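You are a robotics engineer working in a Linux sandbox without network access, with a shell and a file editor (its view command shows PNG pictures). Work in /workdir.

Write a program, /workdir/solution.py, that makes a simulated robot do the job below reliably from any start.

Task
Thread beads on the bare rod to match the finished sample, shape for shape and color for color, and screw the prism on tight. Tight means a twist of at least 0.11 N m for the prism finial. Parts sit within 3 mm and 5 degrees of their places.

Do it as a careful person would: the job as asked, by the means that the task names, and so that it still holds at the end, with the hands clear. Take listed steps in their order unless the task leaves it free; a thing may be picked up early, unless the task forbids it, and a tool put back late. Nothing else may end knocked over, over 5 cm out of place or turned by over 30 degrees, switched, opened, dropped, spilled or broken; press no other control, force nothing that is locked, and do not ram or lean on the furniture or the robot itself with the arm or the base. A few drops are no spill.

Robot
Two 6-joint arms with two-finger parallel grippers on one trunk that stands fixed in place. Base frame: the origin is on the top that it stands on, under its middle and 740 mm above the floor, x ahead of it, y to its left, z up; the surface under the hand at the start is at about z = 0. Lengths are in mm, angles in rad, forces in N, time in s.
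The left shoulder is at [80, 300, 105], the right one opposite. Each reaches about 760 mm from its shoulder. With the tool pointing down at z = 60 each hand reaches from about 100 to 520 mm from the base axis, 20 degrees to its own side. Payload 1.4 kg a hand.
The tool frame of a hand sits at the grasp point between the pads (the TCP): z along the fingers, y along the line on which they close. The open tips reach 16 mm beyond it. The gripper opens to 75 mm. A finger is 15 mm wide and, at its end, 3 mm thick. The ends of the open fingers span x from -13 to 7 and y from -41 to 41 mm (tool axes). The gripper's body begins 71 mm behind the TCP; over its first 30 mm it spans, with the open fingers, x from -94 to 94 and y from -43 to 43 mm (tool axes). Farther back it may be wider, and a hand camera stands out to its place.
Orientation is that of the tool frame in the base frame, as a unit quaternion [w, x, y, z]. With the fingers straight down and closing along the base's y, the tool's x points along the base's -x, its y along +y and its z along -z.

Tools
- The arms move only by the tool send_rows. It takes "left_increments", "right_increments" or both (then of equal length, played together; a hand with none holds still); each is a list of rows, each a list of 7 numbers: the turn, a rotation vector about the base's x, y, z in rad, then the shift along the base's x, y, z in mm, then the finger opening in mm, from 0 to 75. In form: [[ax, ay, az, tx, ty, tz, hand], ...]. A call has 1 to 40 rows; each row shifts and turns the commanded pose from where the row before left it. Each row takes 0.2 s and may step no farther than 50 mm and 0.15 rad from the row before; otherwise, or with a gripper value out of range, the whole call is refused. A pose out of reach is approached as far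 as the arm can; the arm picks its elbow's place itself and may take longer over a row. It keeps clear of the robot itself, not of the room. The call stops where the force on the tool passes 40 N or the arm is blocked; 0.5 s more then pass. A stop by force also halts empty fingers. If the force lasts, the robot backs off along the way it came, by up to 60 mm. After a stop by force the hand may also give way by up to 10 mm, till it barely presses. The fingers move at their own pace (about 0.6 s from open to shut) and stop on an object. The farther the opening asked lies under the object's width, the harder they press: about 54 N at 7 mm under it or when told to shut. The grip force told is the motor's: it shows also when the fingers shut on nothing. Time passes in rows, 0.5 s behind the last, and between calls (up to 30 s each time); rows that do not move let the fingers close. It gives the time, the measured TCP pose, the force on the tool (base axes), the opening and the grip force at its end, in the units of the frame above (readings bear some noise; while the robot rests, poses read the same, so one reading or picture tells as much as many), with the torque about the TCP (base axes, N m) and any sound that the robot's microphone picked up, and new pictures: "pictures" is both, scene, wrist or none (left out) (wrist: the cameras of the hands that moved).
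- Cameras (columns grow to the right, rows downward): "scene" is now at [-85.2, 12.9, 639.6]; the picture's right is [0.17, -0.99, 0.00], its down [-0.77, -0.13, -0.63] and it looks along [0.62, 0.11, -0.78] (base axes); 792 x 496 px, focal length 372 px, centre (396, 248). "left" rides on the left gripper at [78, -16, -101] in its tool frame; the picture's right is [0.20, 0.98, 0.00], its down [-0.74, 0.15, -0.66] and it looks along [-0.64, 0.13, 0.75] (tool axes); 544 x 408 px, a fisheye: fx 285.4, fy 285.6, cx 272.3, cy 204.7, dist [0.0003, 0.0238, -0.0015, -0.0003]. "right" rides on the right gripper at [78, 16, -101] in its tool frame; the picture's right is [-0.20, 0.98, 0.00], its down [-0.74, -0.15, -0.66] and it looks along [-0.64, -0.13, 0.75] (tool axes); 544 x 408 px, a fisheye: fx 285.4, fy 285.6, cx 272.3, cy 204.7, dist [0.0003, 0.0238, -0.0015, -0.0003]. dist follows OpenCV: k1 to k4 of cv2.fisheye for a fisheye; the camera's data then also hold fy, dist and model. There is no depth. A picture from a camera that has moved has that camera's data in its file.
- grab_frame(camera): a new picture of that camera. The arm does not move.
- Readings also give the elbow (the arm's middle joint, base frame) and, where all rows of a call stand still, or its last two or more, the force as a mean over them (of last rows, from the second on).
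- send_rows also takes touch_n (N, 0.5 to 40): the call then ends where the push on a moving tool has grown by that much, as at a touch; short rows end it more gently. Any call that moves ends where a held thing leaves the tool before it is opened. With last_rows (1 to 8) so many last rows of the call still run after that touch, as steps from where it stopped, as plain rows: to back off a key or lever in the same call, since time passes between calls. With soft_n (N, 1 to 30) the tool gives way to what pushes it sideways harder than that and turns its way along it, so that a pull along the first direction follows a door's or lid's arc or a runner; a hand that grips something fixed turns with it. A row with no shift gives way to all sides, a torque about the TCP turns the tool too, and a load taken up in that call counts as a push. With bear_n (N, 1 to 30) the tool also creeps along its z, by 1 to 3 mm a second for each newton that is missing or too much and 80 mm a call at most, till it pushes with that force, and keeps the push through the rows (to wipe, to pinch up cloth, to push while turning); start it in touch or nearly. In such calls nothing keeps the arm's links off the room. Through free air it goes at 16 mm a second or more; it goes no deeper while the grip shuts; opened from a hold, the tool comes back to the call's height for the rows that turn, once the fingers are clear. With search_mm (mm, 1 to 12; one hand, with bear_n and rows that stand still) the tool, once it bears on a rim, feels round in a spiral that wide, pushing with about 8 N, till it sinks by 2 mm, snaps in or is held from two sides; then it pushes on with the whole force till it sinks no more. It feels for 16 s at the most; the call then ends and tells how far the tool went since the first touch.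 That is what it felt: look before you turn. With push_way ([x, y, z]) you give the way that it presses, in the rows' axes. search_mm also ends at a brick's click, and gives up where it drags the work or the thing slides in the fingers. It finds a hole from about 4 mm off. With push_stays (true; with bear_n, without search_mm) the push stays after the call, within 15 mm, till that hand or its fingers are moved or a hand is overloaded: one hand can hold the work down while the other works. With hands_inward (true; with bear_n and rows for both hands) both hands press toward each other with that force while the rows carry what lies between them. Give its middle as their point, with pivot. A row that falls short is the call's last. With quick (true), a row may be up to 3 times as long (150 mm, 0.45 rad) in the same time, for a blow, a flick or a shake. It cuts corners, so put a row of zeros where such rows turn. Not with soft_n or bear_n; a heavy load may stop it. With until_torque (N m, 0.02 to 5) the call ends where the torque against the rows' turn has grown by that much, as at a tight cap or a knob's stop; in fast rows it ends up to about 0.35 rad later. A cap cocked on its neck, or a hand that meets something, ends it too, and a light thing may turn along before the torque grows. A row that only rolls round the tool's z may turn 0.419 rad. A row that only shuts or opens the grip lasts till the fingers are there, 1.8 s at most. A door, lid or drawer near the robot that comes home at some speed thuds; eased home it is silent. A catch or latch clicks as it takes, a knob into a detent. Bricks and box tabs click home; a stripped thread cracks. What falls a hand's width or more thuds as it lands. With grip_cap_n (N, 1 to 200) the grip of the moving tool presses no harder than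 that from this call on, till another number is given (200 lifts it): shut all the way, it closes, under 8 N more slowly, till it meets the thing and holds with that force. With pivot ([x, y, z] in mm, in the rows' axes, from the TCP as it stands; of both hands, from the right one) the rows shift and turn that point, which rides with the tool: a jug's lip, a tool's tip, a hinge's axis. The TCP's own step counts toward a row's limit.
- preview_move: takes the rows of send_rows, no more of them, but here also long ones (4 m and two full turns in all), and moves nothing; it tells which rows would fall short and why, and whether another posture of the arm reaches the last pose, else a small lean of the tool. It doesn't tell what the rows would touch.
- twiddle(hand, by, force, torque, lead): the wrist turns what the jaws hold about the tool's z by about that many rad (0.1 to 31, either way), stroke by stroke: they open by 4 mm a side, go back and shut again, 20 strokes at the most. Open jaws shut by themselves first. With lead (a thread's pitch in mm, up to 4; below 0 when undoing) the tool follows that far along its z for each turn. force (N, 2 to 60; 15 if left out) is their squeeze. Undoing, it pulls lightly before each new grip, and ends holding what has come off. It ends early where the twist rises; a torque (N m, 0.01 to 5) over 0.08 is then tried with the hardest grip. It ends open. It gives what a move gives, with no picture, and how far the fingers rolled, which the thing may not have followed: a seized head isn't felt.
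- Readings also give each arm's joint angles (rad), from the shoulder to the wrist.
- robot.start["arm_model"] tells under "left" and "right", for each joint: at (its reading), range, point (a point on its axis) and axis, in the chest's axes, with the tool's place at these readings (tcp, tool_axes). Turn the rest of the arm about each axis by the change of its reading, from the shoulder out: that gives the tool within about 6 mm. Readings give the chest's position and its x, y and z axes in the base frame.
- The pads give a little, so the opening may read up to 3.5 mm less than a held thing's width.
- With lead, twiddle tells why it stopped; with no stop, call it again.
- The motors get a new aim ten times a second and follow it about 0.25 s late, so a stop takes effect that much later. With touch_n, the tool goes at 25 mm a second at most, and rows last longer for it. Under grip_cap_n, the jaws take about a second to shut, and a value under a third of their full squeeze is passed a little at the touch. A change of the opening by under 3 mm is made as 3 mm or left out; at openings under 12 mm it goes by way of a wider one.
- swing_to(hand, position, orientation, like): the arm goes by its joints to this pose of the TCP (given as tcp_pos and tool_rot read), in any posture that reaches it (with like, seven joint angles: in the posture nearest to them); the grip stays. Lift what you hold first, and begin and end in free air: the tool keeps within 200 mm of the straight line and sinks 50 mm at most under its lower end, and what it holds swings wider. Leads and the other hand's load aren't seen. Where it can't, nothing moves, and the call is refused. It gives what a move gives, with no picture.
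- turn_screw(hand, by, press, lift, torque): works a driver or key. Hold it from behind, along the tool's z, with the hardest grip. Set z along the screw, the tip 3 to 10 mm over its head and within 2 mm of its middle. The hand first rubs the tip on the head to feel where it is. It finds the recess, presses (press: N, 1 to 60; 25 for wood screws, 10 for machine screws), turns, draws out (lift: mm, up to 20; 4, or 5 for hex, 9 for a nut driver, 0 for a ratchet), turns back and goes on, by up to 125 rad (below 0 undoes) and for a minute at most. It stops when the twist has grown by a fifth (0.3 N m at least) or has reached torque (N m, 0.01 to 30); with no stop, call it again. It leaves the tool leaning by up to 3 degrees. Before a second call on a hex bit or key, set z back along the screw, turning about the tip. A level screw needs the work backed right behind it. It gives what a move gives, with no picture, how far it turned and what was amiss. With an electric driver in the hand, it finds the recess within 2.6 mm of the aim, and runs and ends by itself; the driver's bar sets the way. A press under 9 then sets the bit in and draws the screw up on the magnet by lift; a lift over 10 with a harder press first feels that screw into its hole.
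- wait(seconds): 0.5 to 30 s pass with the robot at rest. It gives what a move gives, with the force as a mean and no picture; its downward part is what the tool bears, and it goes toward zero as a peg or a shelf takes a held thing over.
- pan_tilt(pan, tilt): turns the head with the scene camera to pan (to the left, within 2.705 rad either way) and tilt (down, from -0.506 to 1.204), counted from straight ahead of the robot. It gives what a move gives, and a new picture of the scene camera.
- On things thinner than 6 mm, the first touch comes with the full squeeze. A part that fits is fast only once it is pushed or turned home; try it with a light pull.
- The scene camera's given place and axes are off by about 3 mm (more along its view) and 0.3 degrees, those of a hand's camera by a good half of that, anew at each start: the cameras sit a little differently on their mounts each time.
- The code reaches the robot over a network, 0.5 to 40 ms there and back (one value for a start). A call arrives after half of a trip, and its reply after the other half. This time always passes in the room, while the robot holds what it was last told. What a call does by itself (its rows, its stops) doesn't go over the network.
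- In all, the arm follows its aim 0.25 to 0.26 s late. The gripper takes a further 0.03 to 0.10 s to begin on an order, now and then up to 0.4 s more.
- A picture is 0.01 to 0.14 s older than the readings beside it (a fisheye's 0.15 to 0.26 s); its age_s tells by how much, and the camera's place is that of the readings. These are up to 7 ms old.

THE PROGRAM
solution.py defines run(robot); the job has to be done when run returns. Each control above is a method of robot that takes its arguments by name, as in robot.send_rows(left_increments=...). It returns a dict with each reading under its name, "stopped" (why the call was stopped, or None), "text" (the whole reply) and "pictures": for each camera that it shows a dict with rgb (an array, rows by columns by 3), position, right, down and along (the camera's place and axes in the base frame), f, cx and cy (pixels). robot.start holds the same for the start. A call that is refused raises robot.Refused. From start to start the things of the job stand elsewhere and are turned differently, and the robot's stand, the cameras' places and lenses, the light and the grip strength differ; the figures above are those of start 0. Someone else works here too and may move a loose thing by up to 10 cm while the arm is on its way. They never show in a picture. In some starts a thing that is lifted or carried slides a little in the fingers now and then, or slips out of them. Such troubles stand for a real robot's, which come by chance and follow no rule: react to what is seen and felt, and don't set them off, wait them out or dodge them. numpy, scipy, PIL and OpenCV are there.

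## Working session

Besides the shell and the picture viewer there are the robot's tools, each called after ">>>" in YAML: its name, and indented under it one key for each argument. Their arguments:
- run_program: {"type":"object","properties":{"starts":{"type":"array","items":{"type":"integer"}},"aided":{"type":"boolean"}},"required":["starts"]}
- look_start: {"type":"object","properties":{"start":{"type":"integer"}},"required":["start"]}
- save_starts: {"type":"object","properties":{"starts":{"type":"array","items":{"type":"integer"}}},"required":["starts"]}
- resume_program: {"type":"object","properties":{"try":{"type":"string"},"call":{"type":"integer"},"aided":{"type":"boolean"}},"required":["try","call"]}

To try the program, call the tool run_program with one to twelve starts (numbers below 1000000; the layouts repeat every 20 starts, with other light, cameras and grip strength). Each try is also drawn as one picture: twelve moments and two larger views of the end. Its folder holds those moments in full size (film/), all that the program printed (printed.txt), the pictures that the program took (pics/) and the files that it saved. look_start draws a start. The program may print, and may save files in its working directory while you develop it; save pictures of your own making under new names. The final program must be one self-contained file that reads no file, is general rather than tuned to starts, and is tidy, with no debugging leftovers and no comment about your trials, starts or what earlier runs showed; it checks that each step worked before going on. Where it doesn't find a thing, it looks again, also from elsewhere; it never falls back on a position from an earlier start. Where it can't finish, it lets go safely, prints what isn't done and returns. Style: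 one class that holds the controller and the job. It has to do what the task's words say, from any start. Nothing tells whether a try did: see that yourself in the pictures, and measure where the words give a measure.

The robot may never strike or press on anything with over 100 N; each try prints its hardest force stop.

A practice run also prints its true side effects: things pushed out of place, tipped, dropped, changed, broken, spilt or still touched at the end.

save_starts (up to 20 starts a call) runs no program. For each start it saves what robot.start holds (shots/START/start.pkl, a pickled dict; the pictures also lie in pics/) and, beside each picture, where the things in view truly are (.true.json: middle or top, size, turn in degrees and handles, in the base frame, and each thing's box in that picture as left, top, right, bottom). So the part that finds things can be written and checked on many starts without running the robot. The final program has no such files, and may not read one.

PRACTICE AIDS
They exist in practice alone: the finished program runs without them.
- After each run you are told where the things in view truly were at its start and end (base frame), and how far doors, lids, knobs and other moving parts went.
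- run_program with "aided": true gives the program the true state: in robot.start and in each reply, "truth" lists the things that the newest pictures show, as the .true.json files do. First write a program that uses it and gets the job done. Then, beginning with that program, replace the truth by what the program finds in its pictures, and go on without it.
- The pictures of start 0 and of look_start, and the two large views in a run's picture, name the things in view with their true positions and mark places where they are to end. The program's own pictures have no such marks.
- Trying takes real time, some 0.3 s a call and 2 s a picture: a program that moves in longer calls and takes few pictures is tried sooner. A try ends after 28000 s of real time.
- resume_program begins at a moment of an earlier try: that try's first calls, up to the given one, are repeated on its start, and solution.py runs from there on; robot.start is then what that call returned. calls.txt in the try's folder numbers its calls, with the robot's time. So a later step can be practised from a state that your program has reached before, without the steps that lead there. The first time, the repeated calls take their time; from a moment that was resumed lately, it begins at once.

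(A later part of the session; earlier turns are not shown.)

```bash
cd /workdir && cat src/e_calibration.py src/f_job.py
```

```text
# ---------------------------------------------------------------- calibration

def camera_pose(camera, state):
    """The true pose of a hand camera for its joint readings and play, or of the scene camera for its given pose."""
    if camera.side == "scene":
        R = turn(state[..., 3:])
        return state[..., :3] + R @ camera.errors[:3], R @ turn(camera.errors[3:])
    return eye_pose(camera, state[..., :6], state[..., 6])


def align(view, things):
    """Turns a roughly known view so that the coloured beads in it fall on the known ones; tells whether they do."""
    pairs = [(way, unit(thing.p - view.p)) for colour, way, width in colour_blobs(view) for thing in things
             if thing.colour == colour and 15 < width * norm(thing.p - view.p) < 45
             and norm(way - unit(thing.p - view.p)) < 0.35]
    if len(pairs) < 3:
        return False
    seen, known = np.swapaxes(pairs, 0, 1)
    first, second = np.triu_indices(len(pairs), 1)

    def frames(ways):
        middle, across = unit(ways[first] + ways[second]), unit(ways[first] - ways[second])
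        return np.stack([middle, across, np.cross(middle, across)], -1)

    turns = frames(known) @ inverse(frames(seen))
    agree = np.exp(-(norm(seen @ inverse(turns) - known) / 0.04) ** 2)
    best = np.argmax(agree.sum(1) + 5 * np.trace(turns, axis1=1, axis2=2))
    if agree[best].sum() < 2.4:
        return False
    view.R = Rotation.align_vectors(known, seen, agree[best])[0].as_matrix() @ view.R
    return True


def calibrate(cameras, things, rounds=4):
    """Adjusts the errors of both arms and the scene camera, and the things' places, to all that was sighted."""
    things = [thing for thing in things if thing.sights]
    edges = np.cumsum([0] + [len(camera.errors) for camera in cameras])
    places = np.reshape([thing.p for thing in things], (-1, 3))
    mean = np.r_[ERROR_MEAN, ERROR_MEAN, np.zeros(6), places[:, :2].ravel()]
    spread = np.r_[ERROR_SPREAD, ERROR_SPREAD, HEAD_ERROR_SPREAD, np.full(2 * len(things), 30)]
    x = np.concatenate([camera.errors for camera in cameras] + [places[:, :2].ravel()])
    groups = [[(i, s.state, s.way, s.offset, s.doubt) for i, thing in enumerate(things) for s in thing.sights.values()
               if s.side == camera.side] for camera in cameras]
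    groups = {k: [np.array(column) for column in zip(*group)] for k, group in enumerate(groups) if group}

    def misses(k, values):
        index, states, ways, offsets, doubts = groups[k]
        cameras[k].errors = values[edges[k]:edges[k + 1]]
        places[:, :2] = values[edges[-1]:].reshape(-1, 2)
        p, R = camera_pose(cameras[k], states)
        return (apply(inverse(R), unit(places[index] + offsets - p)) - ways) / doubts[:, None]

    for left in range(rounds)[::-1]:
        normal, pull = np.eye(len(x)), (mean - x) / spread
        for k, (index, *_) in groups.items():
            miss, J = misses(k, x), np.zeros((len(index), 3, len(x)))
            for j in range(edges[k], edges[k + 1]):
                J[..., j] = (misses(k, x + 1e-4 * spread * (np.arange(len(x)) == j)) - miss) / 1e-4
            for axis in (0, 1):
                nudge = np.r_[np.zeros(edges[-1]), np.tile(np.eye(2)[axis], len(things))]
                J[np.arange(len(index)), :, edges[-1] + 2 * index + axis] = (misses(k, x + 1e-4 * spread * nudge) - miss) / 1e-4
            weight = np.repeat(1 / (1 + (norm(miss) / 2 ** max(1, left)) ** 2), 3)
            J = J.reshape(-1, len(x))
            normal += J.T * weight @ J
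            pull -= J.T @ (weight * miss.ravel())
        x = x + spread * np.linalg.solve(normal, pull)
    for k in groups:
        misses(k, x)
    for thing, p in zip(things, places):
        thing.p = p


# ---------------------------------------------------------------- the job

HEAD_POLE = [block((0, 0), 25, 60), block((0, 0), 90, 46), block((-35, 0), 250, 35), block((-130, 0), 560, 45)]
UNSEEN_SIDES = [block((300, y + 200 * np.sign(y)), 280, 0, 0, (900, 200)) for y in (WORK_LOW[1], WORK_HIGH[1])]
RAISED_POSTURE = np.array([0, -0.2, 1.4, 0.8, 0, 0])
PAD = np.array([0.0, 0.0, 7.0])
TIP_CORNERS = np.array([[7, 0, 16], [-2, 0, 16]])
MOST_LEAD = np.array([0.06, 0.06, 0.06, 9, 9, 12])
LIFT, HOVER, CLEAR = 60, 10, 28
BODY_ZONE = 200
HOLDING_FORCE = 20
SEATING_TWIST, TIGHT_TWIST, AIMED_TWIST = 0.07, 0.135, 0.18


def make_thing(kind, colour, p, R=np.eye(3)):
    return SimpleNamespace(kind=kind, colour=colour, shape=None, p=p, R=R, sights={}, fits={}, holes={}, scores={},
                           examined=[], faith=0)


def length_of(thing):
    return 2 * PRISM_HALF if thing.kind == "prism" else SHAPES[thing.shape].height


def extent(thing, way):
    vertices = np.vstack([NUT, GLASS]) if thing.kind == "prism" else SHAPES[thing.shape].vertices
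    return np.ptp(way @ thing.R @ vertices.T, axis=-1)


def lying(thing):
    return abs(thing.R[2, 2]) < 0.95


def hole_of(bead):
    """The way that a bead's hole runs by all its sightings, and how sure that is."""
    evidence = sum(bead.holes.values(), 0.25 * (HOLE_POSES[:, 2, 2] > 0.99))
    return HOLE_POSES[np.argmax(evidence), :, 2], evidence.max()


def steepness(view, p):
    return unit(view.p - p)[2]


def name_of(thing):
    return "the prism" if thing.colour == "brass" else f"the {thing.shape} {thing.colour} bead"


def make_load(thing, p, R):
    """A thing as it sits in a tool that takes it at this pose."""
    axes, by_nut = R.T @ thing.R, thing.kind == "prism" and (p + R @ PAD - thing.p) @ thing.R[:, 2] < NUT_MIDDLE / 2
    if thing.kind == "bead" and lying(thing) and axes[0, 2] > 0:
        axes = axes * [1, -1, -1]
    return SimpleNamespace(thing=thing, p=(thing.p - p) @ R, R=axes, rest_axes=axes, lean=np.arctan2(-R[2, 0], -R[2, 2]),
                           size=PRISM_HALF if thing.kind == "prism" else 17, width=22 if by_nut else extent(thing, R[:, 1]),
                           tries=0 if by_nut or abs(axes[1, 2]) > 0.1 else 2)


def raised(p, R, height):
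    """The tool pose on the way up from this one, which runs between straight up and straight back."""
    return p + np.asarray(height)[..., None] * unit(UP - R[..., 2]), R


def pose_on_rod(load, heading, tip, gap):
    """The tool pose that holds the load upright, its lower end this far over the rod's tip; high up it draws back."""
    axis = load.R[:, 2]
    R = attitude(heading, np.arctan2(-axis[0], -axis[2]))
    R = turn(np.cross(R @ axis, UP)) @ R
    back = np.maximum(gap - HOVER, 0)[..., None] * 1.5 * yawed(heading)[..., 0]
    return tip + np.multiply.outer(gap + length_of(load.thing) / 2, UP) - back - R @ load.p, R


def pose_on_prism(middle, heading, lean):
    R = attitude(heading, lean)
    return middle + 5 * UP - 4 * R[..., 2], R


class BeadThreader:
    def __init__(self, robot):
        self.robot = robot
        self.arms = [make_arm(robot.start, side) for side in ("left", "right")]
        self.head = SimpleNamespace(side="scene", errors=np.zeros(6))
        self.random = np.random.default_rng(0)
        self.reply = self.rod = self.sample = None
        self.loose, self.former, self.walls, self.clutter, self.pattern, self.stack = [], [], [], [], [], []
        self.occupied = (CELLS[..., 0] > 72) & (self.from_body(CELLS) > 150)
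        self.troubles = RuntimeError, robot.Refused
        self.combed, self.twists = False, [0.0]
        self.read(robot.start)

    # ------------------------------------------------------------ moving

    def read(self, reply):
        self.reply = reply
        for arm in self.arms:
            q = read_joints(arm, reply)
            arm.play = np.clip(arm.play - (q[0] - arm.q[0]), -BACKLASH, BACKLASH)
            arm.q, arm.width = q, reply[arm.side + "_gripper_width"]
            arm.p, arm.R = true_pose(arm, q, arm.play)

    def other(self, arm):
        return self.arms[arm is self.arms[0]]

    def send(self, arm, postures):
        """Sends a row for each posture and tells whether all of them ran."""
        points, _, axes = chain(arm, np.reshape(postures, (-1, 6)))
        rows = []
        for p, R in zip(points[:, 6], axes):
            before, arm.aim, arm.command = arm.command, (p, R), (p + arm.lead[3:], turn(arm.lead[:3]) @ R)
            step = difference(arm.command, before)
            parts = 1 + int(max(norm(step[:3]) / 0.149, norm(step[3:]) / 49))
            rows += [np.r_[step / parts, arm.opening].tolist()] * parts
        for first in range(0, len(rows), 40):
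            self.read(self.robot.send_rows(**{arm.side + "_increments": rows[first:first + 40]}))
            cut_short = self.reply["stopped"] or "out of reach" in self.reply["text"]
            if cut_short:
                self.rebase(arm)
            if arm.load is not None and (arm.width < 0.4 * arm.load.width or "left the tool" in self.reply["text"]):
                lost, arm.load = arm.load.thing, None
                raise RuntimeError(f"{name_of(lost)} left the fingers")
            if cut_short:
                return False
        return True

    def trim(self, arm, shift_gain, turn_gain=0.0):
        """Makes the next rows take up a share of what the soft joints trail their command by."""
        trail = difference(arm.aim, tool_reading(self.reply, arm.side))
        arm.lead = np.clip(arm.lead + np.r_[turn_gain * trail[:3], shift_gain * trail[3:]], -MOST_LEAD, MOST_LEAD)

    def rebase(self, arm):
        """Counts the rows from where the hand stands, as the robot does after a call that it has cut short."""
        arm.aim = arm.command = tool_reading(self.reply, arm.side)

    def follow(self, arm, postures, pace):
        """Runs through closely spaced postures at up to pace mm a row, easing in and out."""
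        points, _, R = chain(arm, postures)
        turned = np.maximum(norm(turn_vector(R[1:] @ inverse(R[:-1]))), np.abs(np.diff(postures, axis=0)).max(1))
        along = np.r_[0, np.cumsum(np.maximum(norm(np.diff(points[:, 6], axis=0)), 300 * turned) + 1e-6)]
        count = int(np.ceil(along[-1] / pace)) + 3
        steps = np.minimum(np.minimum(np.arange(count) + 1, count - np.arange(count)), 4)
        return self.send(arm, interpolate(np.cumsum(steps) / steps.sum() * along[-1], along, postures))

    def glide(self, arm, p, R, pace=20):
        share = np.linspace(0, 1, 12)[:, None]
        postures = solve(arm, arm.p + share * (p - arm.p), turn(share * turn_vector(R @ arm.R.T)) @ arm.R)
        return self.follow(arm, np.clip(postures, arm.low - 0.03, arm.high + 0.03), pace)

    def settle(self, arm, p, R, tolerance, tries=5):
        for _ in range(tries):
            if norm((p - arm.p) * [1, 1, 0.6]) < tolerance:
                break
            self.trim(arm, 0.8, 0.3)
            self.send(arm, solve(arm, p, R))
        return norm(p - arm.p)

    def travel(self, arm, goal):
        for _ in range(5):
            if (np.abs(difference(arm.command, tool_reading(self.reply, arm.side))) > 0.8 * MOST_LEAD).any():
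                self.rebase(arm)
            if norm((goal - arm.q) * JOINT_LEVERS) < 25:
                return
            path = find_path(arm, goal, self.room(arm), self.random)
            if path is None:
                break
            arm.lead *= 0.5
            self.trim(arm, 0.3, 0.3)
            self.follow(arm, np.vstack([joint_line(a, b) for a, b in zip(path, path[1:])]), 40)
            if self.reply["stopped"]:
                break
        arm.failed.append(goal)
        raise RuntimeError(f"the {arm.side} arm found no free way")

    def park(self, *arms):
        for arm in arms:
            self.travel(arm, arm.parked)

    def grip(self, arm, opening, force=200):
        arm.opening = float(opening)
        self.read(self.robot.send_rows(**{arm.side + "_increments": [[0] * 6 + [arm.opening]]}, grip_cap_n=force))

    # ------------------------------------------------------------ the room as it is known

    def stack_top(self):
        return SEAT + sum(length_of(piece) - BEDDING for piece in self.stack)

    def rod_tip(self):
        return self.rod.p * LEVEL + ROD_TOP * UP

    def from_body(self, p):
        """How far a place is from the nearest of the robot's three feet."""
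        return np.min([norm((p - foot) * LEVEL) for foot in (0, *(arm.base for arm in self.arms))], axis=0)

    def room(self, mover=None, without=None, parked=False, foot_top=FOOT_TOP):
        blocks = HEAD_POLE + UNSEEN_SIDES + self.walls + self.clutter
        for thing in self.loose:
            if thing is not without:
                half = (PRISM_HALF - PRISM_RADIUS, 0) if thing.kind == "prism" else (0, 0)
                blocks.append(block(thing.p, thing.p[2] + extent(thing, UP) / 2, 17, bearing(thing.R[:, 2]), half))
        for stand in filter(None, (self.rod, self.sample)):
            blocks.append(block(stand.p, foot_top, 0, bearing(stand.R[:, 0]), (FOOT_HALF, FOOT_HALF)))
            if stand is not without:
                top = SAMPLE_TOP if stand is self.sample else self.stack_top()
                blocks += [block(stand.p, top, 17), block(stand.p, ROD_TOP, 3)]
        balls = [arm_balls(arm, arm.parked if parked else arm.q, arm.width) for arm in self.arms if arm is not mover]
        return SimpleNamespace(blocks=blocks, balls=np.vstack(balls))

    def floor_at(self, p):
        on_foot = any(np.abs((p - stand.p) @ stand.R)[:2].max() < FOOT_HALF for stand in (self.rod, self.sample))
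        return FOOT_TOP if on_foot else 0

    def retire(self, thing):
        """Keeps the sightings of a thing that leaves its place, for they still tell about the cameras."""
        if len(thing.sights) > 1:
            self.former.append(SimpleNamespace(p=thing.p, sights=thing.sights))
        thing.sights = {}

    def forget(self, thing):
        self.retire(thing)
        self.loose = [other for other in self.loose if other is not thing]

    # ------------------------------------------------------------ seeing

    def look(self, *cameras):
        self.read(self.robot.wait(seconds=0.5))
        views = []
        for camera in cameras:
            view = make_view(self.robot.grab_frame(camera=camera.side)["pictures"][camera.side])
            scene = camera is self.head
            view.camera, view.key = camera, "scene" if scene else (camera.side, self.reply["t"])
            view.state = np.r_[view.p, turn_vector(view.R)] if scene else np.r_[camera.q, camera.play]
            self.place_view(view)
            views.append(view)
        return views

    def place_view(self, view):
        view.p, view.R = camera_pose(view.camera, view.state)
        view.jaws = [(arm.p + sign * (arm.width / 2 + 1) * arm.R[:, 1], arm.R * [1, sign, 1])
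                     for arm in self.arms for sign in (1, -1)]

    def adjust(self, view):
        calibrate(self.arms + [self.head], [self.rod, self.sample] + self.loose + self.former)
        self.read(self.reply)
        self.place_view(view)

    def in_sight(self, view, p, thing=None):
        return (in_frame(view, p, 18 * view.f[0] / norm(p - view.p)) and not behind_fingers(view, p[None])[0]
                and not hidden(view.p, p, self.room(without=thing)))

    def note(self, view, thing, seen, offset=0 * UP, blur=1.0):
        doubt = blur * np.hypot(0.35 / view.f[0], 0.4 / norm(seen - view.p))
        thing.sights[view.key, round(offset[2])] = SimpleNamespace(
            side=view.camera.side, state=view.state, way=unit(seen - view.p) @ view.R, offset=offset, doubt=doubt)

    def follow_up(self, view, thing, seen):
        """Takes a thing that shows clearly beside its known place as moved."""
        if norm(np.cross(unit(seen - view.p), thing.p - view.p)) > 4 or not thing.sights:
            self.retire(thing)
            thing.p = landing(view, seen - view.p, thing.p[2])
            thing.fits, thing.holes, thing.examined = {}, {}, []

    def fit_loose(self, view, thing, reach):
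        """How each shape that the thing may have fits near its known place, and the best of these fits."""
        if thing.kind == "prism":
            found = fit_prism(view, thing.p + NUT_MIDDLE * thing.R[:, 2], reach)
            return {"prism": found}, found
        base, (hole, evidence) = thing.p * LEVEL + self.floor_at(thing.p) * UP, hole_of(thing)
        for axes in ([hole], [hole, *yawed(np.arange(0, 180, 15) * DEG)[:, 0]]):
            fits = {shape: fit_loose_bead(view, thing.colour, base, shape, axes, reach) for shape in shapes_of(thing.colour)}
            best = max(fits.values(), key=lambda found: found.score)
            if evidence > 0.6 or best.match > (0.75 if thing.colour in HUES else 0.9):
                break
        return fits, best

    def sight_loose(self, view, thing, reach, needed, trusted=True):
        """Seeks a bead or the prism near its known place and notes where, in what shape and how turned it shows."""
        fits, found = self.fit_loose(view, thing, reach)
        if found.match < needed * (0.55 if thing.kind == "prism" else 1):
            return False
        before = hole_of(thing)[0]
        if trusted:
            self.follow_up(view, thing, found.p)
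        if thing.kind == "bead" and thing.colour in HUES:
            thing.holes[view.key] = hole_depths(view, found.p, 22 if found is fits["cube"] else 27)
            if abs(rest_poses("round", hole_of(thing)[0])[0, :, 2] @ rest_poses("round", before)[0, :, 2]) < 0.99:
                thing.fits = {}
                fits, found = self.fit_loose(view, thing, reach)
        thing.fits[view.key] = (view.f[0] / norm(thing.p - view.p) * found.match) ** 3, fits
        weights, all_fits = zip(*thing.fits.values())
        thing.scores = {shape: np.average([f[shape].score for f in all_fits], weights=weights) for shape in fits}
        thing.shape = max(fits, key=thing.scores.get)
        thing.R = all_fits[np.argmax(weights)][thing.shape].R
        thing.p = thing.p * LEVEL + (self.floor_at(thing.p) + extent(thing, UP) / 2) * UP
        self.note(view, thing, found.p, blur=4 if lying(thing) else 0.9 / found.match)
        return True

    def sight_stand(self, view, stand):
        """Notes where a stand's foot and its bare tip show."""
        foot = fit([view], [(FOOT_FACE, "white")], stand.p, stand.R, [3, 3, 3, 0, 0, 0.1], 6)
        if self.in_sight(view, stand.p, stand) and steepness(view, stand.p) > 0.25 and foot.match > 0.5:
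            if view.camera is self.head:
                self.follow_up(view, stand, foot.p)
                stand.R = foot.R
            self.note(view, stand, foot.p)
        bare = stand is self.rod and self.stack_top() < ROD_TOP - 30
        if bare and view.camera is not self.head and self.in_sight(view, self.rod_tip(), stand):
            tip = fit([view], [rod_part(25)], self.rod_tip(), stand.R, [3, 3, 3, 0, 0, 0], 6)
            if tip.match > 0.55:
                self.note(view, stand, tip.p, self.rod_tip() - stand.p, 1.5)

    def taken(self, p):
        return any(norm(p - thing.p) < (18 if thing.kind == "bead" else 30) for thing in [self.rod, self.sample] + self.loose)

    def candidates(self, view):
        """Things that may show in a picture and are not yet known."""
        spots = []
        for colour, way, width in colour_blobs(view, self.loose):
            p = landing(view, way, 13 + self.floor_at(landing(view, way, 13 + FOOT_TOP)))
            if 11 < width * norm(p - view.p) < (28 if colour == "brass" else 42):
                spots.append((colour, p))
        for colour, p in spots + list(disc_spots(view)):
            inside = (WORK_LOW < p[:2]).all() and (p[:2] < WORK_HIGH).all()
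            if inside and not self.taken(p) and steepness(view, p) > 0.45 and self.in_sight(view, p):
                yield make_thing("prism", colour, p - NUT_MIDDLE * UP) if colour == "brass" else make_thing("bead", colour, p)

    def survey(self, view):
        """Brings what is known of the room, the arms and the cameras up to date with a picture."""
        self.clutter = []
        for stand in (self.rod, self.sample):
            self.sight_stand(view, stand)
        for thing in self.loose:
            if self.in_sight(view, thing.p, thing) and (view.camera is self.head or norm(thing.p - view.p) < 520):
                steep = steepness(view, thing.p) > 0.35
                seen = self.sight_loose(view, thing, 7, 0.55, trusted=steep)
                thing.faith = min(thing.faith + steep * (1 if seen else -1), 2)
                if thing.faith < 0:
                    self.forget(thing)
        self.adjust(view)
        for thing in self.candidates(view):
            if (self.sight_loose(view, thing, 8, 0.7) and not self.taken(thing.p)
                    and convincing(view, thing.colour, thing.shape, thing.fits[view.key][1][thing.shape])):
                self.loose.append(thing)
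                self.occupied &= norm(CELLS - thing.p) > 45
        if view.camera is self.head:
            mark_clutter(view, self.room(), self.occupied)
        self.clutter = clutter_blocks(self.occupied)

    def find_stands(self, view):
        """Finds the sample and the rod where they are not yet known, or no longer stand."""
        feet = find_feet(view)
        if self.sample is None or self.rod is None:
            self.sample = next((make_thing("stand", None, f.p, f.R) for f in feet if f.beaded and not f.bare), self.sample)
            self.rod = next((make_thing("stand", None, f.p, f.R) for f in feet if f.bare), self.rod)
        else:
            feet = [foot for foot in feet if foot.match > 0.65]
            apart = np.array([[norm(foot.p - stand.p) for foot in feet] for stand in (self.rod, self.sample)])
            for i, j in zip(*linear_sum_assignment(np.minimum(apart, 150))):
                if apart[i, j] < 150:
                    stand = (self.rod, self.sample)[i]
                    self.follow_up(view, stand, feet[j].p)
                    stand.R = feet[j].R
        return self.sample is not None and self.rod is not None

    def overview(self):
        """Surveys the whole table from the head, with the arms out of the way."""
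        self.park(*self.arms)
        for pan in (0, 0.4, -0.4):
            if norm(np.subtract(self.reply["head pan, tilt"], [pan, 0.98])) > 0.02:
                self.read(self.robot.pan_tilt(pan=pan, tilt=0.98))
            view, = self.look(self.head)
            if pan == 0:
                self.walls = [block((find_wall(view) + 165, 0), 2000, 0, 0, (200, 2000))]
            if self.find_stands(view):
                self.survey(view)
                return view
        raise RuntimeError("the rod or the sample is nowhere to be seen")

    def vantages(self, arm, target, distances, elevations, margin, subject=None, roll=0.0):
        """Free postures from which the hand's camera has a point in clear sight, and the camera's place in each."""
        uniform = self.random.uniform
        for count, aside in ((1200, 0), (4000, 0.7)):
            heading = bearing(target - arm.base) + (1.5 + aside) * uniform(-1, 1, count)
            down = uniform(*elevations, count) * DEG
            way = attitude(heading, np.pi / 2 - down)[..., 2]
            eyes = target - uniform(*distances, (count, 1)) * way
            R = attitude(heading + uniform(-aside, aside, count), uniform(58 - 25 * aside, 75, count) * DEG - down)
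            R = turn(way * uniform(-roll, roll, (count, 1))) @ R
            q, local = solve(arm, eyes - R @ arm.eye, R), apply(inverse(R @ arm.eye_axes), way)
            fine = (slack(arm, q) > 0.05) & (np.abs(local[:, 0]) < 0.68) & (np.abs(local[:, 1] + 0.34) < 0.24)
            q, eyes = q[fine], eyes[fine]
            good = (clearance(arm, q, self.room(arm), 75) > margin) & ~hidden(eyes, target, self.room(arm, subject))
            if good.sum() > 5:
                break
        return q[good], eyes[good]

    def look_from(self, arm, q, opening=75):
        arm.opening = float(opening)
        self.travel(arm, q)
        return self.look(arm)[0]

    def learn_arm(self, arm):
        """Learns an arm's errors by looking at the beads and the rod from postures that differ widely."""
        self.park(*self.arms)
        visited, aligned = [], 0
        for _ in range(14):
            beads = np.array([thing.p for thing in self.loose if thing.colour in HUES])
            if aligned < 5:
                target = beads[self.random.choice(len(beads), 4 if aligned else 30)].mean(0)
                q, _ = self.vantages(arm, target, (230, 420), (35, 80), 35 if aligned > 1 else 60, roll=0.2 * aligned)
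            else:
                q, _ = self.vantages(arm, self.rod_tip(), (170, 300), (15, 45), 25, self.rod)
            if not len(q):
                continue
            eyes, axes = eye_pose(arm, q)
            local = unit(beads - eyes[:, None]) @ axes
            shown = ((local[..., 2] > 0.72) & (-0.5 < local[..., 1]) & (local[..., 1] < -0.1)).sum(1)
            novelty = np.min([norm(q - earlier) for earlier in visited], axis=0) if visited else 0
            visited.append(q[np.argmax(np.minimum(shown, 5) + 0.1 * shown + aligned * novelty)])
            view = self.look_from(arm, visited[-1])
            if aligned < 5:
                if not align(view, self.loose):
                    continue
                for thing in self.loose:
                    if thing.kind == "bead" and self.in_sight(view, thing.p, thing):
                        self.sight_loose(view, thing, 12, 0.6, trusted=False)
                self.adjust(view)
            self.survey(view)
            if aligned in (3, 5):
                self.survey(*self.look(self.head))
            aligned += 1
            if aligned == 8:
                break
        if aligned < 3:
            raise RuntimeError(f"the {arm.side} hand's camera did not recognise the beads")

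    def side_views(self, arm, stand):
        """Pictures of a stand's column from the side, at three heights."""
        views = []
        for height in (60, 140, 220):
            target = stand.p * LEVEL + height * UP
            q, eyes = self.vantages(arm, target, (170, 380), (0, 25), 25, stand)
            if len(q):
                views.append(self.look_from(arm, q[np.argmin(norm(eyes - target) + 1.5 * (eyes - target)[:, 2])]))
                self.survey(views[-1])
        return views

    def study(self):
        """Finds the things, calibrates the arms and reads the sample."""
        for arm in self.arms:
            self.glide(arm, *true_pose(arm, RAISED_POSTURE), 30)
        self.persist(3, self.overview)
        if sum(thing.colour in HUES for thing in self.loose) < 3:
            raise RuntimeError("the beads are nowhere to be seen")
        for arm in self.arms:
            self.persist(3, self.learn_arm, arm)
            self.persist(3, self.overview)
        self.persist(3, self.read_sample)

    def read_sample(self):
        views = []
        for _ in range(3):
            for arm in self.arms:
                views += self.side_views(arm, self.sample)
                self.park(arm)
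            for view in views:
                view.p, view.R = camera_pose(view.camera, view.state)
            self.pattern = views and read_stack(views, self.sample.p)
            if self.pattern:
                print("The sample, from the bottom:", ", ".join(f"{bead.shape} {bead.colour}" for bead in self.pattern))
                return
        raise RuntimeError("the sample could not be read")
```

```bash
cd /workdir && cat src/g_handling.py
```

```text
    # ------------------------------------------------------------ choosing and planning

    def wanted(self):
        """The loose thing that goes on the rod next, or None if none is known."""
        slots = self.pattern[len(self.stack):]
        if not slots:
            prisms = [thing for thing in self.loose if thing.kind == "prism"]
            return max(prisms, key=lambda thing: thing.faith + thing.scores["prism"], default=None)
        slots = [slot for slot in slots if slot.colour == slots[0].colour]
        beads = [thing for thing in self.loose if thing.colour == slots[0].colour]
        misfit = np.full((len(slots), len(beads) + len(slots)), 0.15 if self.combed else 0.03)
        for i, slot in enumerate(slots):
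            for k, bead in enumerate(beads):
                common = max(slot.scores[shape] + bead.scores[shape] for shape in bead.scores)
                misfit[i, k] = slot.scores[slot.shape] + 0.99 * bead.scores[bead.shape] - common - 0.002 * bead.faith
        choice = linear_sum_assignment(misfit)[1][0]
        return beads[choice] if choice < len(beads) else None

    def examine(self, bead):
        """Looks at a coloured bead from new sides till its shape and the way of its hole are plain."""
        for _ in range(6):
            plain = hole_of(bead)[1] > 0.9 and any(weight > 0.5 for weight, _ in bead.fits.values())
            if plain or len(bead.examined) == 5 or not any(bead is thing for thing in self.loose):
                return
            options = []
            for arm in self.arms:
                q, eyes = self.vantages(arm, bead.p, (160, 320), (30, 60), 25, bead)
                apart = np.subtract.outer(bearing(eyes - bead.p), bead.examined)
                novelty = (np.abs(np.sin(apart)) + 0.5 * np.abs(np.sin(apart / 2))).min(1, initial=1.4)
                merit = novelty - norm(eyes - bead.p) / 400 - unit(eyes - bead.p)[:, 2]
                options += zip(merit, [arm] * len(q), q, bearing(eyes - bead.p))
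            if options:
                _, arm, q, side = max(options, key=lambda option: option[0])
                bead.examined.append(side)
                self.park(self.other(arm))
                self.survey(self.look_from(arm, q))

    def seek(self):
        """The thing that goes on next; the hands' cameras comb the table if the head does not see it."""
        colours = [slot.colour for slot in self.pattern[len(self.stack):][:1] if slot.colour in HUES]
        spots = [stand.p * LEVEL + 100 * unit(stand.p * LEVEL) + 13 * UP for stand in (self.rod, self.sample)]
        spots += [np.array([x, y, 13.0]) for x in (330, 540, 120) for y in (120, -120, 370, -370)]
        for spot in spots:
            for arm in sorted(self.arms, key=lambda arm: norm(arm.base - spot)):
                for bead in self.loose:
                    if bead.colour in colours:
                        self.examine(bead)
                if self.combed or self.wanted() is not None:
                    return self.wanted()
                self.park(self.other(arm))
                q, eyes = self.vantages(arm, spot, (220, 420), (35, 85), 30)
                if len(q):
                    self.survey(self.look_from(arm, q[np.argmax(unit(eyes - spot)[:, 2])]))
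        self.combed = True
        return self.seek()

    def rod_heading(self, arm, load):
        """The best heading at which this arm can put its load on the rod, and its merit (-inf if there is none)."""
        headings = bearing(self.rod.p - arm.base) + np.arange(-70, 71, 5) * DEG
        gaps = np.array([[-10 if load.thing.kind == "prism" else -50], [HOVER], [CLEAR]])
        q = solve(arm, *pose_on_rod(load, headings, self.rod_tip(), gaps))
        free, gap = slack(arm, q).min(0), clearance(arm, q, self.room(arm, self.rod, parked=True), 50).min(0)
        across = np.abs(np.sin(headings - bearing(self.rod.p - self.other(arm).base)))
        merit = np.where((free > 0.01) & (gap > 12), 10 * np.minimum(free, 0.2) + np.minimum(gap, 40) / 20 + across
                         - 0.7 * np.abs(q[1, :, 4]), -np.inf)
        return headings[np.argmax(merit)], merit.max()

    def over_table(self, arm, p, R, room, opening):
        """For tool poses at the table: the postures above them, and a merit that is -inf where the way down is barred."""
        q = solve(arm, *raised(p, R, [[0], [LIFT / 2], [LIFT]]))
        free, gap = slack(arm, q).min(0), np.full(len(p), -1.0)
        gap[free > 0.01] = clearance(arm, q[:, free > 0.01], room, opening, tips_down=True).min(0)
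        failures = sum(np.exp(-norm(q[2] - posture) / 0.7) for posture in arm.failed)
        return q[2], np.where(gap > 0, 10 * np.minimum(free, 0.15) + 1.5 * np.sqrt(np.clip(gap, 0, 18))
                              - 0.7 * np.abs(q[0, :, 4]) - 0.3 * np.abs(q[0, :, 5]) - 5 * failures, -np.inf)

    def grasps(self, arm, thing, room):
        """The ways in which an arm can take a thing, best first."""
        if lying(thing):
            headings = bearing(thing.R[:, 2]) + np.arange(0, 360, 180 if thing.kind == "prism" else 90) * DEG
            leans = np.arange(-45, 46, 7.5)
        else:
            sides = SHAPES[thing.shape].sides
            headings = bearing(thing.R[:, 0]) + (np.arange(sides) + 0.5) * 2 * np.pi / sides
            leans = np.array([-30, -15, 0, 15, 30, 34, 38, 42, 45, 47])
        heading, lean, offset = combinations(headings, leans * DEG, [0, NUT_MIDDLE - 2] if thing.kind == "prism" else [0])
        R = attitude(heading, lean)
        p = thing.p + np.outer(offset, thing.R[:, 2]) - R @ PAD
        p[:, 2] = np.maximum(p[:, 2], thing.p[2] - extent(thing, UP) / 2 + 1.5 - (R @ TIP_CORNERS.T)[:, 2].min(1))
        opening = extent(thing, R[..., 1]).max() + 15
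        above, merit = self.over_table(arm, p, R, room, opening)
        merit += 2 * np.exp(-norm((above - arm.q) * JOINT_LEVERS) / 40) - lying(thing) * np.abs(lean + 0.4) + offset / 6
        return [SimpleNamespace(arm=arm, p=p[i], R=R[i], above=above[i], merit=merit[i], opening=opening,
                                load=make_load(thing, p[i], R[i])) for i in np.argsort(-merit) if merit[i] > -np.inf]

    def permitted(self, grasp):
        """Whether the robot, which keeps clear of itself, would take the hand all the way down to a grasp."""
        if self.from_body(grasp.p) > BODY_ZONE:
            return True
        arm = grasp.arm
        for q in solve(arm, *raised(grasp.p, grasp.R, [0, LIFT / 2, LIFT])):
            points, _, axes = chain(arm, np.linspace(arm.q, q, 5)[1:])
            poses = [arm.command, *zip(points[:, 6], axes)]
            rows = [np.r_[difference(b, a), min(75, grasp.opening + 6)].tolist() for a, b in zip(poses, poses[1:])]
            if "last pose" in self.robot.preview_move(**{arm.side + "_increments": rows})["text"]:
                return False
        return True

    def direct_grasp(self, thing, known_as):
        """The best grasp with which a thing can go straight to the rod, or None."""
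        options = []
        for arm in self.arms:
            at_rod = {}
            for grasp in self.grasps(arm, thing, self.room(arm, known_as, parked=True)):
                key = tuple(np.round(grasp.load.R[:, 2], 2))
                if key not in at_rod:
                    at_rod[key] = self.rod_heading(arm, grasp.load)[1] if grasp.load.tries else -np.inf
                grasp.merit += at_rod[key]
                if grasp.merit > -np.inf:
                    options.append(grasp)
        return next(filter(self.permitted, sorted(options, key=lambda grasp: -grasp.merit)), None)

    def handy_place(self, arm, load):
        """A free place to put a load down, if possible one from which it can go straight to the rod."""
        room = self.room(arm, load.thing, parked=True)
        spots = self.random.uniform([130, -330, 0], [480, 330, 0], (4000, 3))
        space = np.minimum(block_gaps(spots, room.blocks), 70) * (self.from_body(spots) > BODY_ZONE)
        spots, space = spots[space > 40][:500] + extent(load.thing, UP) / 2 * UP, space[space > 40][:500]
        R = attitude(bearing(spots - arm.base) + self.random.uniform(-2, 2, len(spots)), load.lean)
        p = spots - R @ load.p
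        above, merit = self.over_table(arm, p, R, room, load.width + 15)
        merit, places = merit + space / 15, []
        for i in self.random.permutation(np.argsort(-merit)[:min(120, np.isfinite(merit).sum())])[:40]:
            moved = make_thing(load.thing.kind, load.thing.colour, spots[i], R[i] @ load.rest_axes)
            moved.shape, moved.scores = load.thing.shape, load.thing.scores
            then = self.direct_grasp(moved, load.thing)
            places.append(SimpleNamespace(p=p[i], R=R[i], above=above[i], thing=moved, useful=then is not None,
                                          merit=merit[i] + (then.merit if then else -10)))
            if sum(place.useful for place in places) == 8:
                break
        return max(places, key=lambda place: place.merit, default=None)

    def plan_grasp(self, thing):
        """The grasp that takes a thing to the rod or, where none does so well, to a handier place."""
        best = self.direct_grasp(thing, thing)
        if best is not None and best.merit > 6.5:
            return best
        for arm in self.arms:
            grasp = next(filter(self.permitted, self.grasps(arm, thing, self.room(arm, thing, parked=True))), None)
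            if grasp:
                place = self.handy_place(arm, grasp.load)
                grasp.merit -= 0 if place and place.useful else 20
                if place and (best is None or grasp.merit > best.merit):
                    best, grasp.load.tries = grasp, 0
        if best is None:
            raise RuntimeError(f"no hand can get at {name_of(thing)}")
        return best

    # ------------------------------------------------------------ taking and putting down

    def approach(self):
        """Brings a hand over the next thing and makes sure of it from close by; gives the grasp."""
        for _ in range(8):
            thing = self.seek()
            if thing is None:
                break
            grasp = self.plan_grasp(thing)
            arm = grasp.arm
            self.park(self.other(arm))
            view = self.look_from(arm, grasp.above, grasp.opening)
            self.survey(view)
            if view.key not in thing.fits and not self.sight_loose(view, thing, 14, 0.5):
                self.forget(thing)
                self.overview()
            elif self.seek() is thing:
                grasp = self.plan_grasp(thing)
                if grasp.arm is arm and norm((grasp.above - arm.q) * JOINT_LEVERS) < 90:
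                    return grasp
        raise RuntimeError("the next piece was not found")

    def take(self, grasp):
        arm, thing = grasp.arm, grasp.load.thing
        arm.opening = float(grasp.opening)
        self.travel(arm, grasp.above)
        for height, tolerance in ((32, 2), (6, 1.5), (0, 0.9)):
            p, R = raised(grasp.p, grasp.R, height)
            if not self.glide(arm, p, R, 10) or norm(arm.p - p) > 9 or self.settle(arm, p, R, tolerance, 3) > 5:
                break
        else:
            self.grip(arm, 0, 40)
            if -7 < arm.width - grasp.load.width < 5:
                self.forget(thing)
                arm.load = grasp.load
                arm.load.p = (thing.p - arm.p) @ arm.R * [1, 0, 1]
            else:
                self.grip(arm, grasp.opening)
        self.glide(arm, *raised(grasp.p, grasp.R, LIFT))
        if arm.load is None:
            arm.failed.append(grasp.above)
            raise RuntimeError(f"the fingers did not get hold of {name_of(thing)}")
        return arm

    def put_down(self, arm):
        load, arm.load = arm.load, None
        place = self.handy_place(arm, load)
        arm.load = load
        if place is None:
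            raise RuntimeError(f"there is no free place for {name_of(load.thing)}")
        self.travel(arm, place.above)
        self.glide(arm, place.p + 10 * UP, place.R)
        self.settle(arm, place.p + 10 * UP, place.R, 2, 3)
        self.glide(arm, place.p - 2 * UP, place.R, 3)
        arm.load = None
        self.grip(arm, load.width + 15)
        self.loose.append(place.thing)
        self.glide(arm, *raised(place.p, place.R, LIFT))

    # ------------------------------------------------------------ threading

    def watch_from_side(self, holder):
        """Brings the other hand's camera to where it sees the rod's tip across the holder's line of sight."""
        arm, tip = self.other(holder), self.rod_tip()
        q, eyes = self.vantages(arm, tip, (170, 400), (2, 18), 25, self.rod)
        if not len(q):
            raise RuntimeError("there is no place to watch the rod from")
        along = unit((eyes - tip) * LEVEL) @ unit((eye_pose(holder, holder.q)[0] - tip) * LEVEL)
        arm.opening = 75.0
        self.travel(arm, q[np.argmin(norm(eyes - tip) + 300 * (along - 0.15) ** 2)])

    def measure_rod(self, views, tip):
        """Finds the rod's tip in the hands' pictures, and shifts the views to agree on it."""
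        free = ROD_TOP - self.stack_top() - 1
        parts = [rod_part(min(free, length)) for length in (12, 45)]
        if free < 20:
            top = self.stack[-1]
            parts = [(SHAPES[top.shape].vertices @ top.R.T + (top.p[2] - ROD_TOP) * UP, top.colour)]
        rod = fit(views, parts, tip, np.eye(3), [4, 4, 3, 0.004, 0.004, 0.1], 10)
        for view in views:
            single = fit([view], parts, rod.p, rod.R, [1, 1, 2, 0, 0, 0], 2)
            if single.match < 0.3:
                raise RuntimeError("the rod is not where it stood")
            view.shift = rod.p - single.p
            view.p = view.p + view.shift
        return rod.p if free >= 20 else fit(views, [(rod_part(free)[0], None)], rod.p, rod.R, [0.7, 0.7, 0, 0, 0, 0]).p

    def measure_load(self, arm, views, reach):
        """Finds how the load sits in the fingers, and gives the middle of its lower end."""
        load, thing = arm.load, arm.load.thing
        part = NUT if thing.kind == "prism" else SHAPES[thing.shape].vertices, thing.colour if thing.colour in HUES else None
        found = fit(views, [part], arm.p + arm.R @ load.p, arm.R @ load.R, [3, 3, 3, 0.015, 0.015, 0.05], reach)
        if found.match < 0.25:
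            raise RuntimeError(f"{name_of(thing)} does not show in the fingers")
        load.p, load.R = (found.p - arm.p) @ arm.R, arm.R.T @ found.R
        return found.p - found.R[:, 2] * length_of(thing) / 2

    def enter(self, arm, heading, tip, depth):
        """Lowers the load in small steps, steering it sideways, till it is this deep over the tip or goes no farther."""
        p, R = pose_on_rod(arm.load, heading, tip, 0)
        self.glide(arm, p + 2.5 * UP, R, 3)
        self.settle(arm, p + 2.5 * UP, R, 0.6, 6)
        for sunk in np.arange(0, 36, 2):
            self.trim(arm, 0.8 * LEVEL)
            self.send(arm, solve(arm, p - np.outer([sunk - 1, sunk], UP), R))
            entered = p[2] - arm.p[2]
            in_mouth = 0.8 < entered < 3.8
            if entered > depth or sunk - entered > (14 - 8 * abs(R[2, 2])) * (2 if in_mouth else 1):
                break

    def slip_on(self, arm, heading, tip):
        """Steers the load onto the rod by both hands' cameras; gives the rod's tip."""
        load, cameras = arm.load, (arm, self.other(arm))
        prism = load.thing.kind == "prism"
        for _ in range(6):
            views = self.look(*cameras)
            tip = self.measure_rod(views, tip)
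            self.measure_load(arm, views, 8)
            self.enter(arm, heading, tip, 5.5 if prism else 7)
            after = self.look(*cameras)
            for view, earlier in zip(after, views):
                view.p = view.p + earlier.shift
            try:
                tip = self.measure_rod(after, tip) if prism else tip
                end = self.measure_load(arm, after, 5) - tip
            except RuntimeError:
                end = np.zeros(3)
            if norm(end[:2]) < 3.5 and end[2] < (-2.5 if prism else -4.5):
                return tip
            self.glide(arm, *pose_on_rod(load, heading, tip, HOVER), 5)
            caught = self.settle(arm, *pose_on_rod(load, heading, tip, HOVER), 3, 2) > HOVER
            if caught and norm(end[:2]) < 3.5:
                arm.lead *= 0.3
                self.glide(arm, *pose_on_rod(load, heading, tip, -10), 3)
                return tip
        raise RuntimeError(f"{name_of(load.thing)} would not go on the rod")

    def shows_on_rod(self, view, piece):
        if piece.kind == "prism":
            return fit_nut(view, piece.p + 3 * UP).match > 0.35
        base, cue = piece.p - length_of(piece) / 2 * UP, piece.colour if piece.colour in HUES else None
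        found = fit_threaded_bead(view, cue, base, piece.shape, 5)
        piece.R = found.R
        return found.match > 0.4 and colour_at([view], found.p) == piece.colour

    def confirm(self, arm, piece):
        """Counts a piece as mounted if it shows on top of the stack from the side."""
        piece.p = self.rod.p * LEVEL + (self.stack_top() + length_of(piece) / 2) * UP
        self.stack.append(piece)
        for arm in (self.other(arm), arm):
            q, eyes = self.vantages(arm, piece.p, (170, 380), (0, 35), 25, self.rod)
            if len(q) and self.shows_on_rod(self.look_from(arm, q[np.argmin(norm(eyes - piece.p) + eyes[:, 2])]), piece):
                return
        self.stack.pop()

    def thread(self, arm):
        """Brings the load to the rod, puts it on and lets go."""
        load, tip = arm.load, self.rod_tip()
        load.tries -= 1
        heading = self.rod_heading(arm, load)[0]
        self.travel(arm, solve(arm, *pose_on_rod(load, heading, tip, CLEAR)))
        self.settle(arm, *pose_on_rod(load, heading, tip, CLEAR), 3)
        self.measure_rod(self.look(arm), tip)
        try:
            self.glide(arm, *pose_on_rod(load, heading, tip, HOVER), 5)
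            self.settle(arm, *pose_on_rod(load, heading, tip, HOVER), 3, 2)
            self.watch_from_side(arm)
            tip = self.slip_on(arm, heading, tip)
            if load.thing.kind == "bead":
                self.glide(arm, *pose_on_rod(load, heading, tip, max(-50, self.stack_top() + 2 - ROD_TOP)), 6)
            arm.load = None
            self.grip(arm, load.width + 22)
        finally:
            self.glide(arm, *pose_on_rod(load, heading, tip, CLEAR), 15)
            if arm.load is None:
                self.confirm(arm, load.thing)

    def mount_next(self):
        """Puts the next bead, or after the last one the prism, on the rod."""
        count, reason = len(self.stack), "the next piece did not get onto the rod"
        for arm in self.arms:
            arm.failed = []
        for attempt in range(14):
            self.combed &= attempt % 7 > 0
            try:
                self.overview()
                arm = next((arm for arm in self.arms if arm.load), None) or self.take(self.approach())
                if arm.load.tries:
                    self.thread(arm)
                else:
                    self.put_down(arm)
            except self.troubles as trouble:
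                reason = str(trouble)
                print(f"A setback: {reason}.")
            if len(self.stack) > count:
                return
        raise RuntimeError(reason)

    # ------------------------------------------------------------ screwing

    def plan_strokes(self, arm):
        """The merit, the lean and the falling headings of this arm's longest free stroke round the prism, or None."""
        room, plans = self.room(arm, self.rod, parked=True), []
        headings = bearing(self.rod.p - arm.base) - np.arange(-90, 91, 10) * DEG
        for lean in np.arange(45, 81, 5) * DEG:
            p, R = pose_on_prism(self.stack[-1].p, headings, lean)
            q = solve(arm, np.array([p, p - 55 * R[..., 2]]), R)
            free = (slack(arm, q) > 0.04) & (clearance(arm, q, room, 75) > 18) & (np.abs(q[..., 4]) < 1.15)
            for first, last in zip(*np.triu_indices(len(headings), 2)):
                if last - first < 12 and free[0, first:last + 1].all() and free[1, (first + last + 1) // 2]:
                    merit = last - first - 5 * abs(lean - 60 * DEG) - np.abs(q[0, [first, last], 4]).max()
                    plans.append(SimpleNamespace(arm=arm, merit=merit, lean=lean, headings=headings[first:last + 1],
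                                                 postures=q[:, first:last + 1].reshape(-1, 6)))
        return max(plans, key=lambda plan: plan.merit, default=None)

    def plan_hold(self, strokes):
        """The best pose in which the other hand presses both fingertips on the foot, clear of the strokes, or None."""
        arm, uniform, count = self.other(strokes.arm), self.random.uniform, 6000
        room = self.room(arm, foot_top=FOOT_TOP - 20)
        room.balls = arm_balls(strokes.arm, strokes.postures[::2], 75)[:, :len(LINK_BALLS) + len(HAND_BALLS)].reshape(-1, 4)
        for opening in (60, 44, 28, 4):
            lean = uniform(0, 1.05, count)
            R = attitude(bearing(self.rod.p - arm.base) + self.random.normal(0, 0.9, count), lean)
            leeway = FOOT_HALF - 10 - np.abs(R[..., 1] @ self.rod.R) * opening / 2
            spots = np.sin(uniform(-np.pi, np.pi, (count, 3))) * leeway * LEVEL @ self.rod.R.T
            p = self.rod.p + spots - R @ TIP_CORNERS[0]
            above, merit = self.over_table(arm, p, R, room, opening)
            best = np.argmax(merit - norm(spots) / 15 - 2 * lean)
            if merit[best] > -np.inf:
                return SimpleNamespace(arm=arm, p=p[best], R=R[best], above=above[best], opening=opening)
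        return None

    def hold_foot(self, hold):
        """Presses on the foot, which would otherwise turn along before the prism is tight."""
        arm = hold.arm
        arm.opening = float(hold.opening)
        self.travel(arm, hold.above)
        self.glide(arm, hold.p + 8 * UP, hold.R, 10)
        self.settle(arm, hold.p + 8 * UP, hold.R, 1.5, 3)
        q = solve(arm, hold.p, hold.R)
        self.send(arm, [pressing(arm, q, -force * UP) for force in np.linspace(0, HOLDING_FORCE, 16)])
        if norm(arm.p - hold.p) > 12:
            raise RuntimeError("the fingertips did not come to rest on the foot")

    def twist(self, arm, readings=1):
        """The torque on the hand about the rod's axis."""
        twists = [self.reply[arm.side + "_wrist_torque"][2]]
        for _ in range(readings - 1):
            self.read(self.robot.wait(seconds=0.5))
            twists.append(self.reply[arm.side + "_wrist_torque"][2])
        return np.mean(twists)

    def tight(self):
        """Whether the lasting twist has reached its aim, or has long stayed over what is needed."""
        return np.mean(self.twists[-2:]) > AIMED_TWIST or min(self.twists[-5:]) > TIGHT_TWIST

    def circle(self, arm, middles, headings, lean):
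        postures = np.vstack([arm.q, solve(arm, *pose_on_prism(middles, headings, lean))])
        if not self.follow(arm, postures, 25):
            raise RuntimeError("the hand was stopped on its way round the prism")

    def sight_prism(self, arm, middle):
        found = fit_nut(*self.look(arm), middle)
        if found.match < 0.3:
            raise RuntimeError("the prism does not show on the rod")
        return found.p

    def stroke(self, plan, middles, idle):
        """Grips the prism, turns it in small steps while feeling its twist, and lets go."""
        arm, headings = plan.arm, plan.headings
        self.grip(arm, 0)
        if not 24 < arm.width < 38:
            raise RuntimeError("the fingers did not get hold of the prism")
        done, last = 0.0, len(headings) - 1
        while done < last and not self.tight():
            steps = np.linspace(done, min(last, done + (0.7 if max(self.twists[-2:]) > SEATING_TWIST else 2.8)), 4)[1:]
            way, done = interpolate(steps, np.arange(last + 1), np.c_[middles, headings, idle]), steps[-1]
            self.circle(arm, way[:, :3], way[:, 3], plan.lean)
            self.twists.append(self.twist(arm) - way[-1, 4])
            if self.twists[-1] > SEATING_TWIST:
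                self.read(self.robot.wait(seconds=2.5))
                self.twists[-1] = self.twist(arm, 4) - way[-1, 4]
        self.grip(arm, 70)

    def turn_prism(self, plan):
        """Turns the prism clockwise, stroke by stroke, till the twist shows that it is tight."""
        arm, lean, headings = plan.arm, plan.lean, plan.headings
        half, middles, idle = len(headings) // 2, np.tile(self.stack[-1].p + 4 * UP, (len(headings), 1)), []
        p, R = pose_on_prism(middles[half], headings[half], lean)
        arm.opening = 70.0
        self.travel(arm, solve(arm, p - 55 * R[:, 2], R))
        try:
            self.glide(arm, p, R, 10)
            self.circle(arm, middles[half::-1], headings[half::-1], lean)
            for i, heading in enumerate(headings):
                self.circle(arm, middles[i], heading, lean)
                idle.append(self.twist(arm, 3))
                middles[i:] = self.sight_prism(arm, middles[i])
            idle = np.polyval(np.polyfit(headings[1:], idle[1:], 1), headings)
            middles = np.vander(headings, 3) @ np.polyfit(headings, middles, 2)
            for _ in range(int(9 * 2 * np.pi / np.ptp(headings))):
                self.circle(arm, middles[::-1], headings[::-1], lean)
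                middles += self.sight_prism(arm, middles[0]) - middles[0]
                self.settle(arm, *pose_on_prism(middles[0], headings[0], lean), 1.2, 3)
                self.stroke(plan, middles, idle)
                if self.tight():
                    return
            raise RuntimeError("the prism does not get tight")
        finally:
            self.grip(arm, 70)
            here = np.argmin(np.abs(wrap(headings - bearing(arm.R[:, 2]))))
            way = np.linspace(here, half, abs(half - here) + 1).astype(int)
            self.circle(arm, middles[way], headings[way], lean)
            self.glide(arm, p - 55 * R[:, 2], R, 10)

    def screw(self):
        """Screws the prism tight with one hand while the other holds the foot."""
        self.overview()
        self.stack[-1].p[:2] = self.rod.p[:2]
        plans = [(plan, self.plan_hold(plan)) for plan in map(self.plan_strokes, self.arms) if plan]
        plans = [(plan, hold) for plan, hold in plans if hold]
        if not plans:
            raise RuntimeError("the hands have no room to hold the foot and turn the prism")
        plan, hold = max(plans, key=lambda pair: pair[0].merit + pair[1].opening / 10)
        try:
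            self.hold_foot(hold)
            self.turn_prism(plan)
        finally:
            if norm(hold.arm.p - hold.p) < LIFT / 2:
                self.send(hold.arm, [pressing(hold.arm, hold.arm.q, -force * UP) for force in np.linspace(HOLDING_FORCE, 0, 12)])
                self.glide(hold.arm, *raised(hold.p, hold.R, LIFT), 10)

    # ------------------------------------------------------------ the whole job

    def persist(self, attempts, step, *arguments):
        """Takes a step again after a setback, so many times in all."""
        for _ in range(attempts - 1):
            try:
                return step(*arguments)
            except self.troubles as trouble:
                print(f"A setback: {trouble}.")
        return step(*arguments)

    def leave(self):
        """Puts down what is still held and takes the hands away."""
        for arm in sorted(self.arms, key=lambda arm: arm.load is not None):
            try:
                if arm.load is not None:
                    self.put_down(arm)
                self.park(arm)
            except self.troubles as trouble:
                print(f"The {arm.side} hand is not clear: {trouble}.")

    def run(self):
        try:
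            self.study()
            for _ in range(len(self.pattern) + 1):
                self.mount_next()
            self.persist(4, self.screw)
            print("Done: the beads match the sample and the prism is screwed on tight.")
        except self.troubles as trouble:
            missing = [name_of(bead) for bead in self.pattern[len(self.stack):]] if self.pattern else ["the beads"]
            missing.append("the prism" if len(self.stack) <= len(self.pattern) else "tightening the prism")
            print(f"Stopped, because {trouble}. Not done: {', '.join(missing)}.")
        finally:
            self.leave()


def run(robot):
    BeadThreader(robot).run()
```

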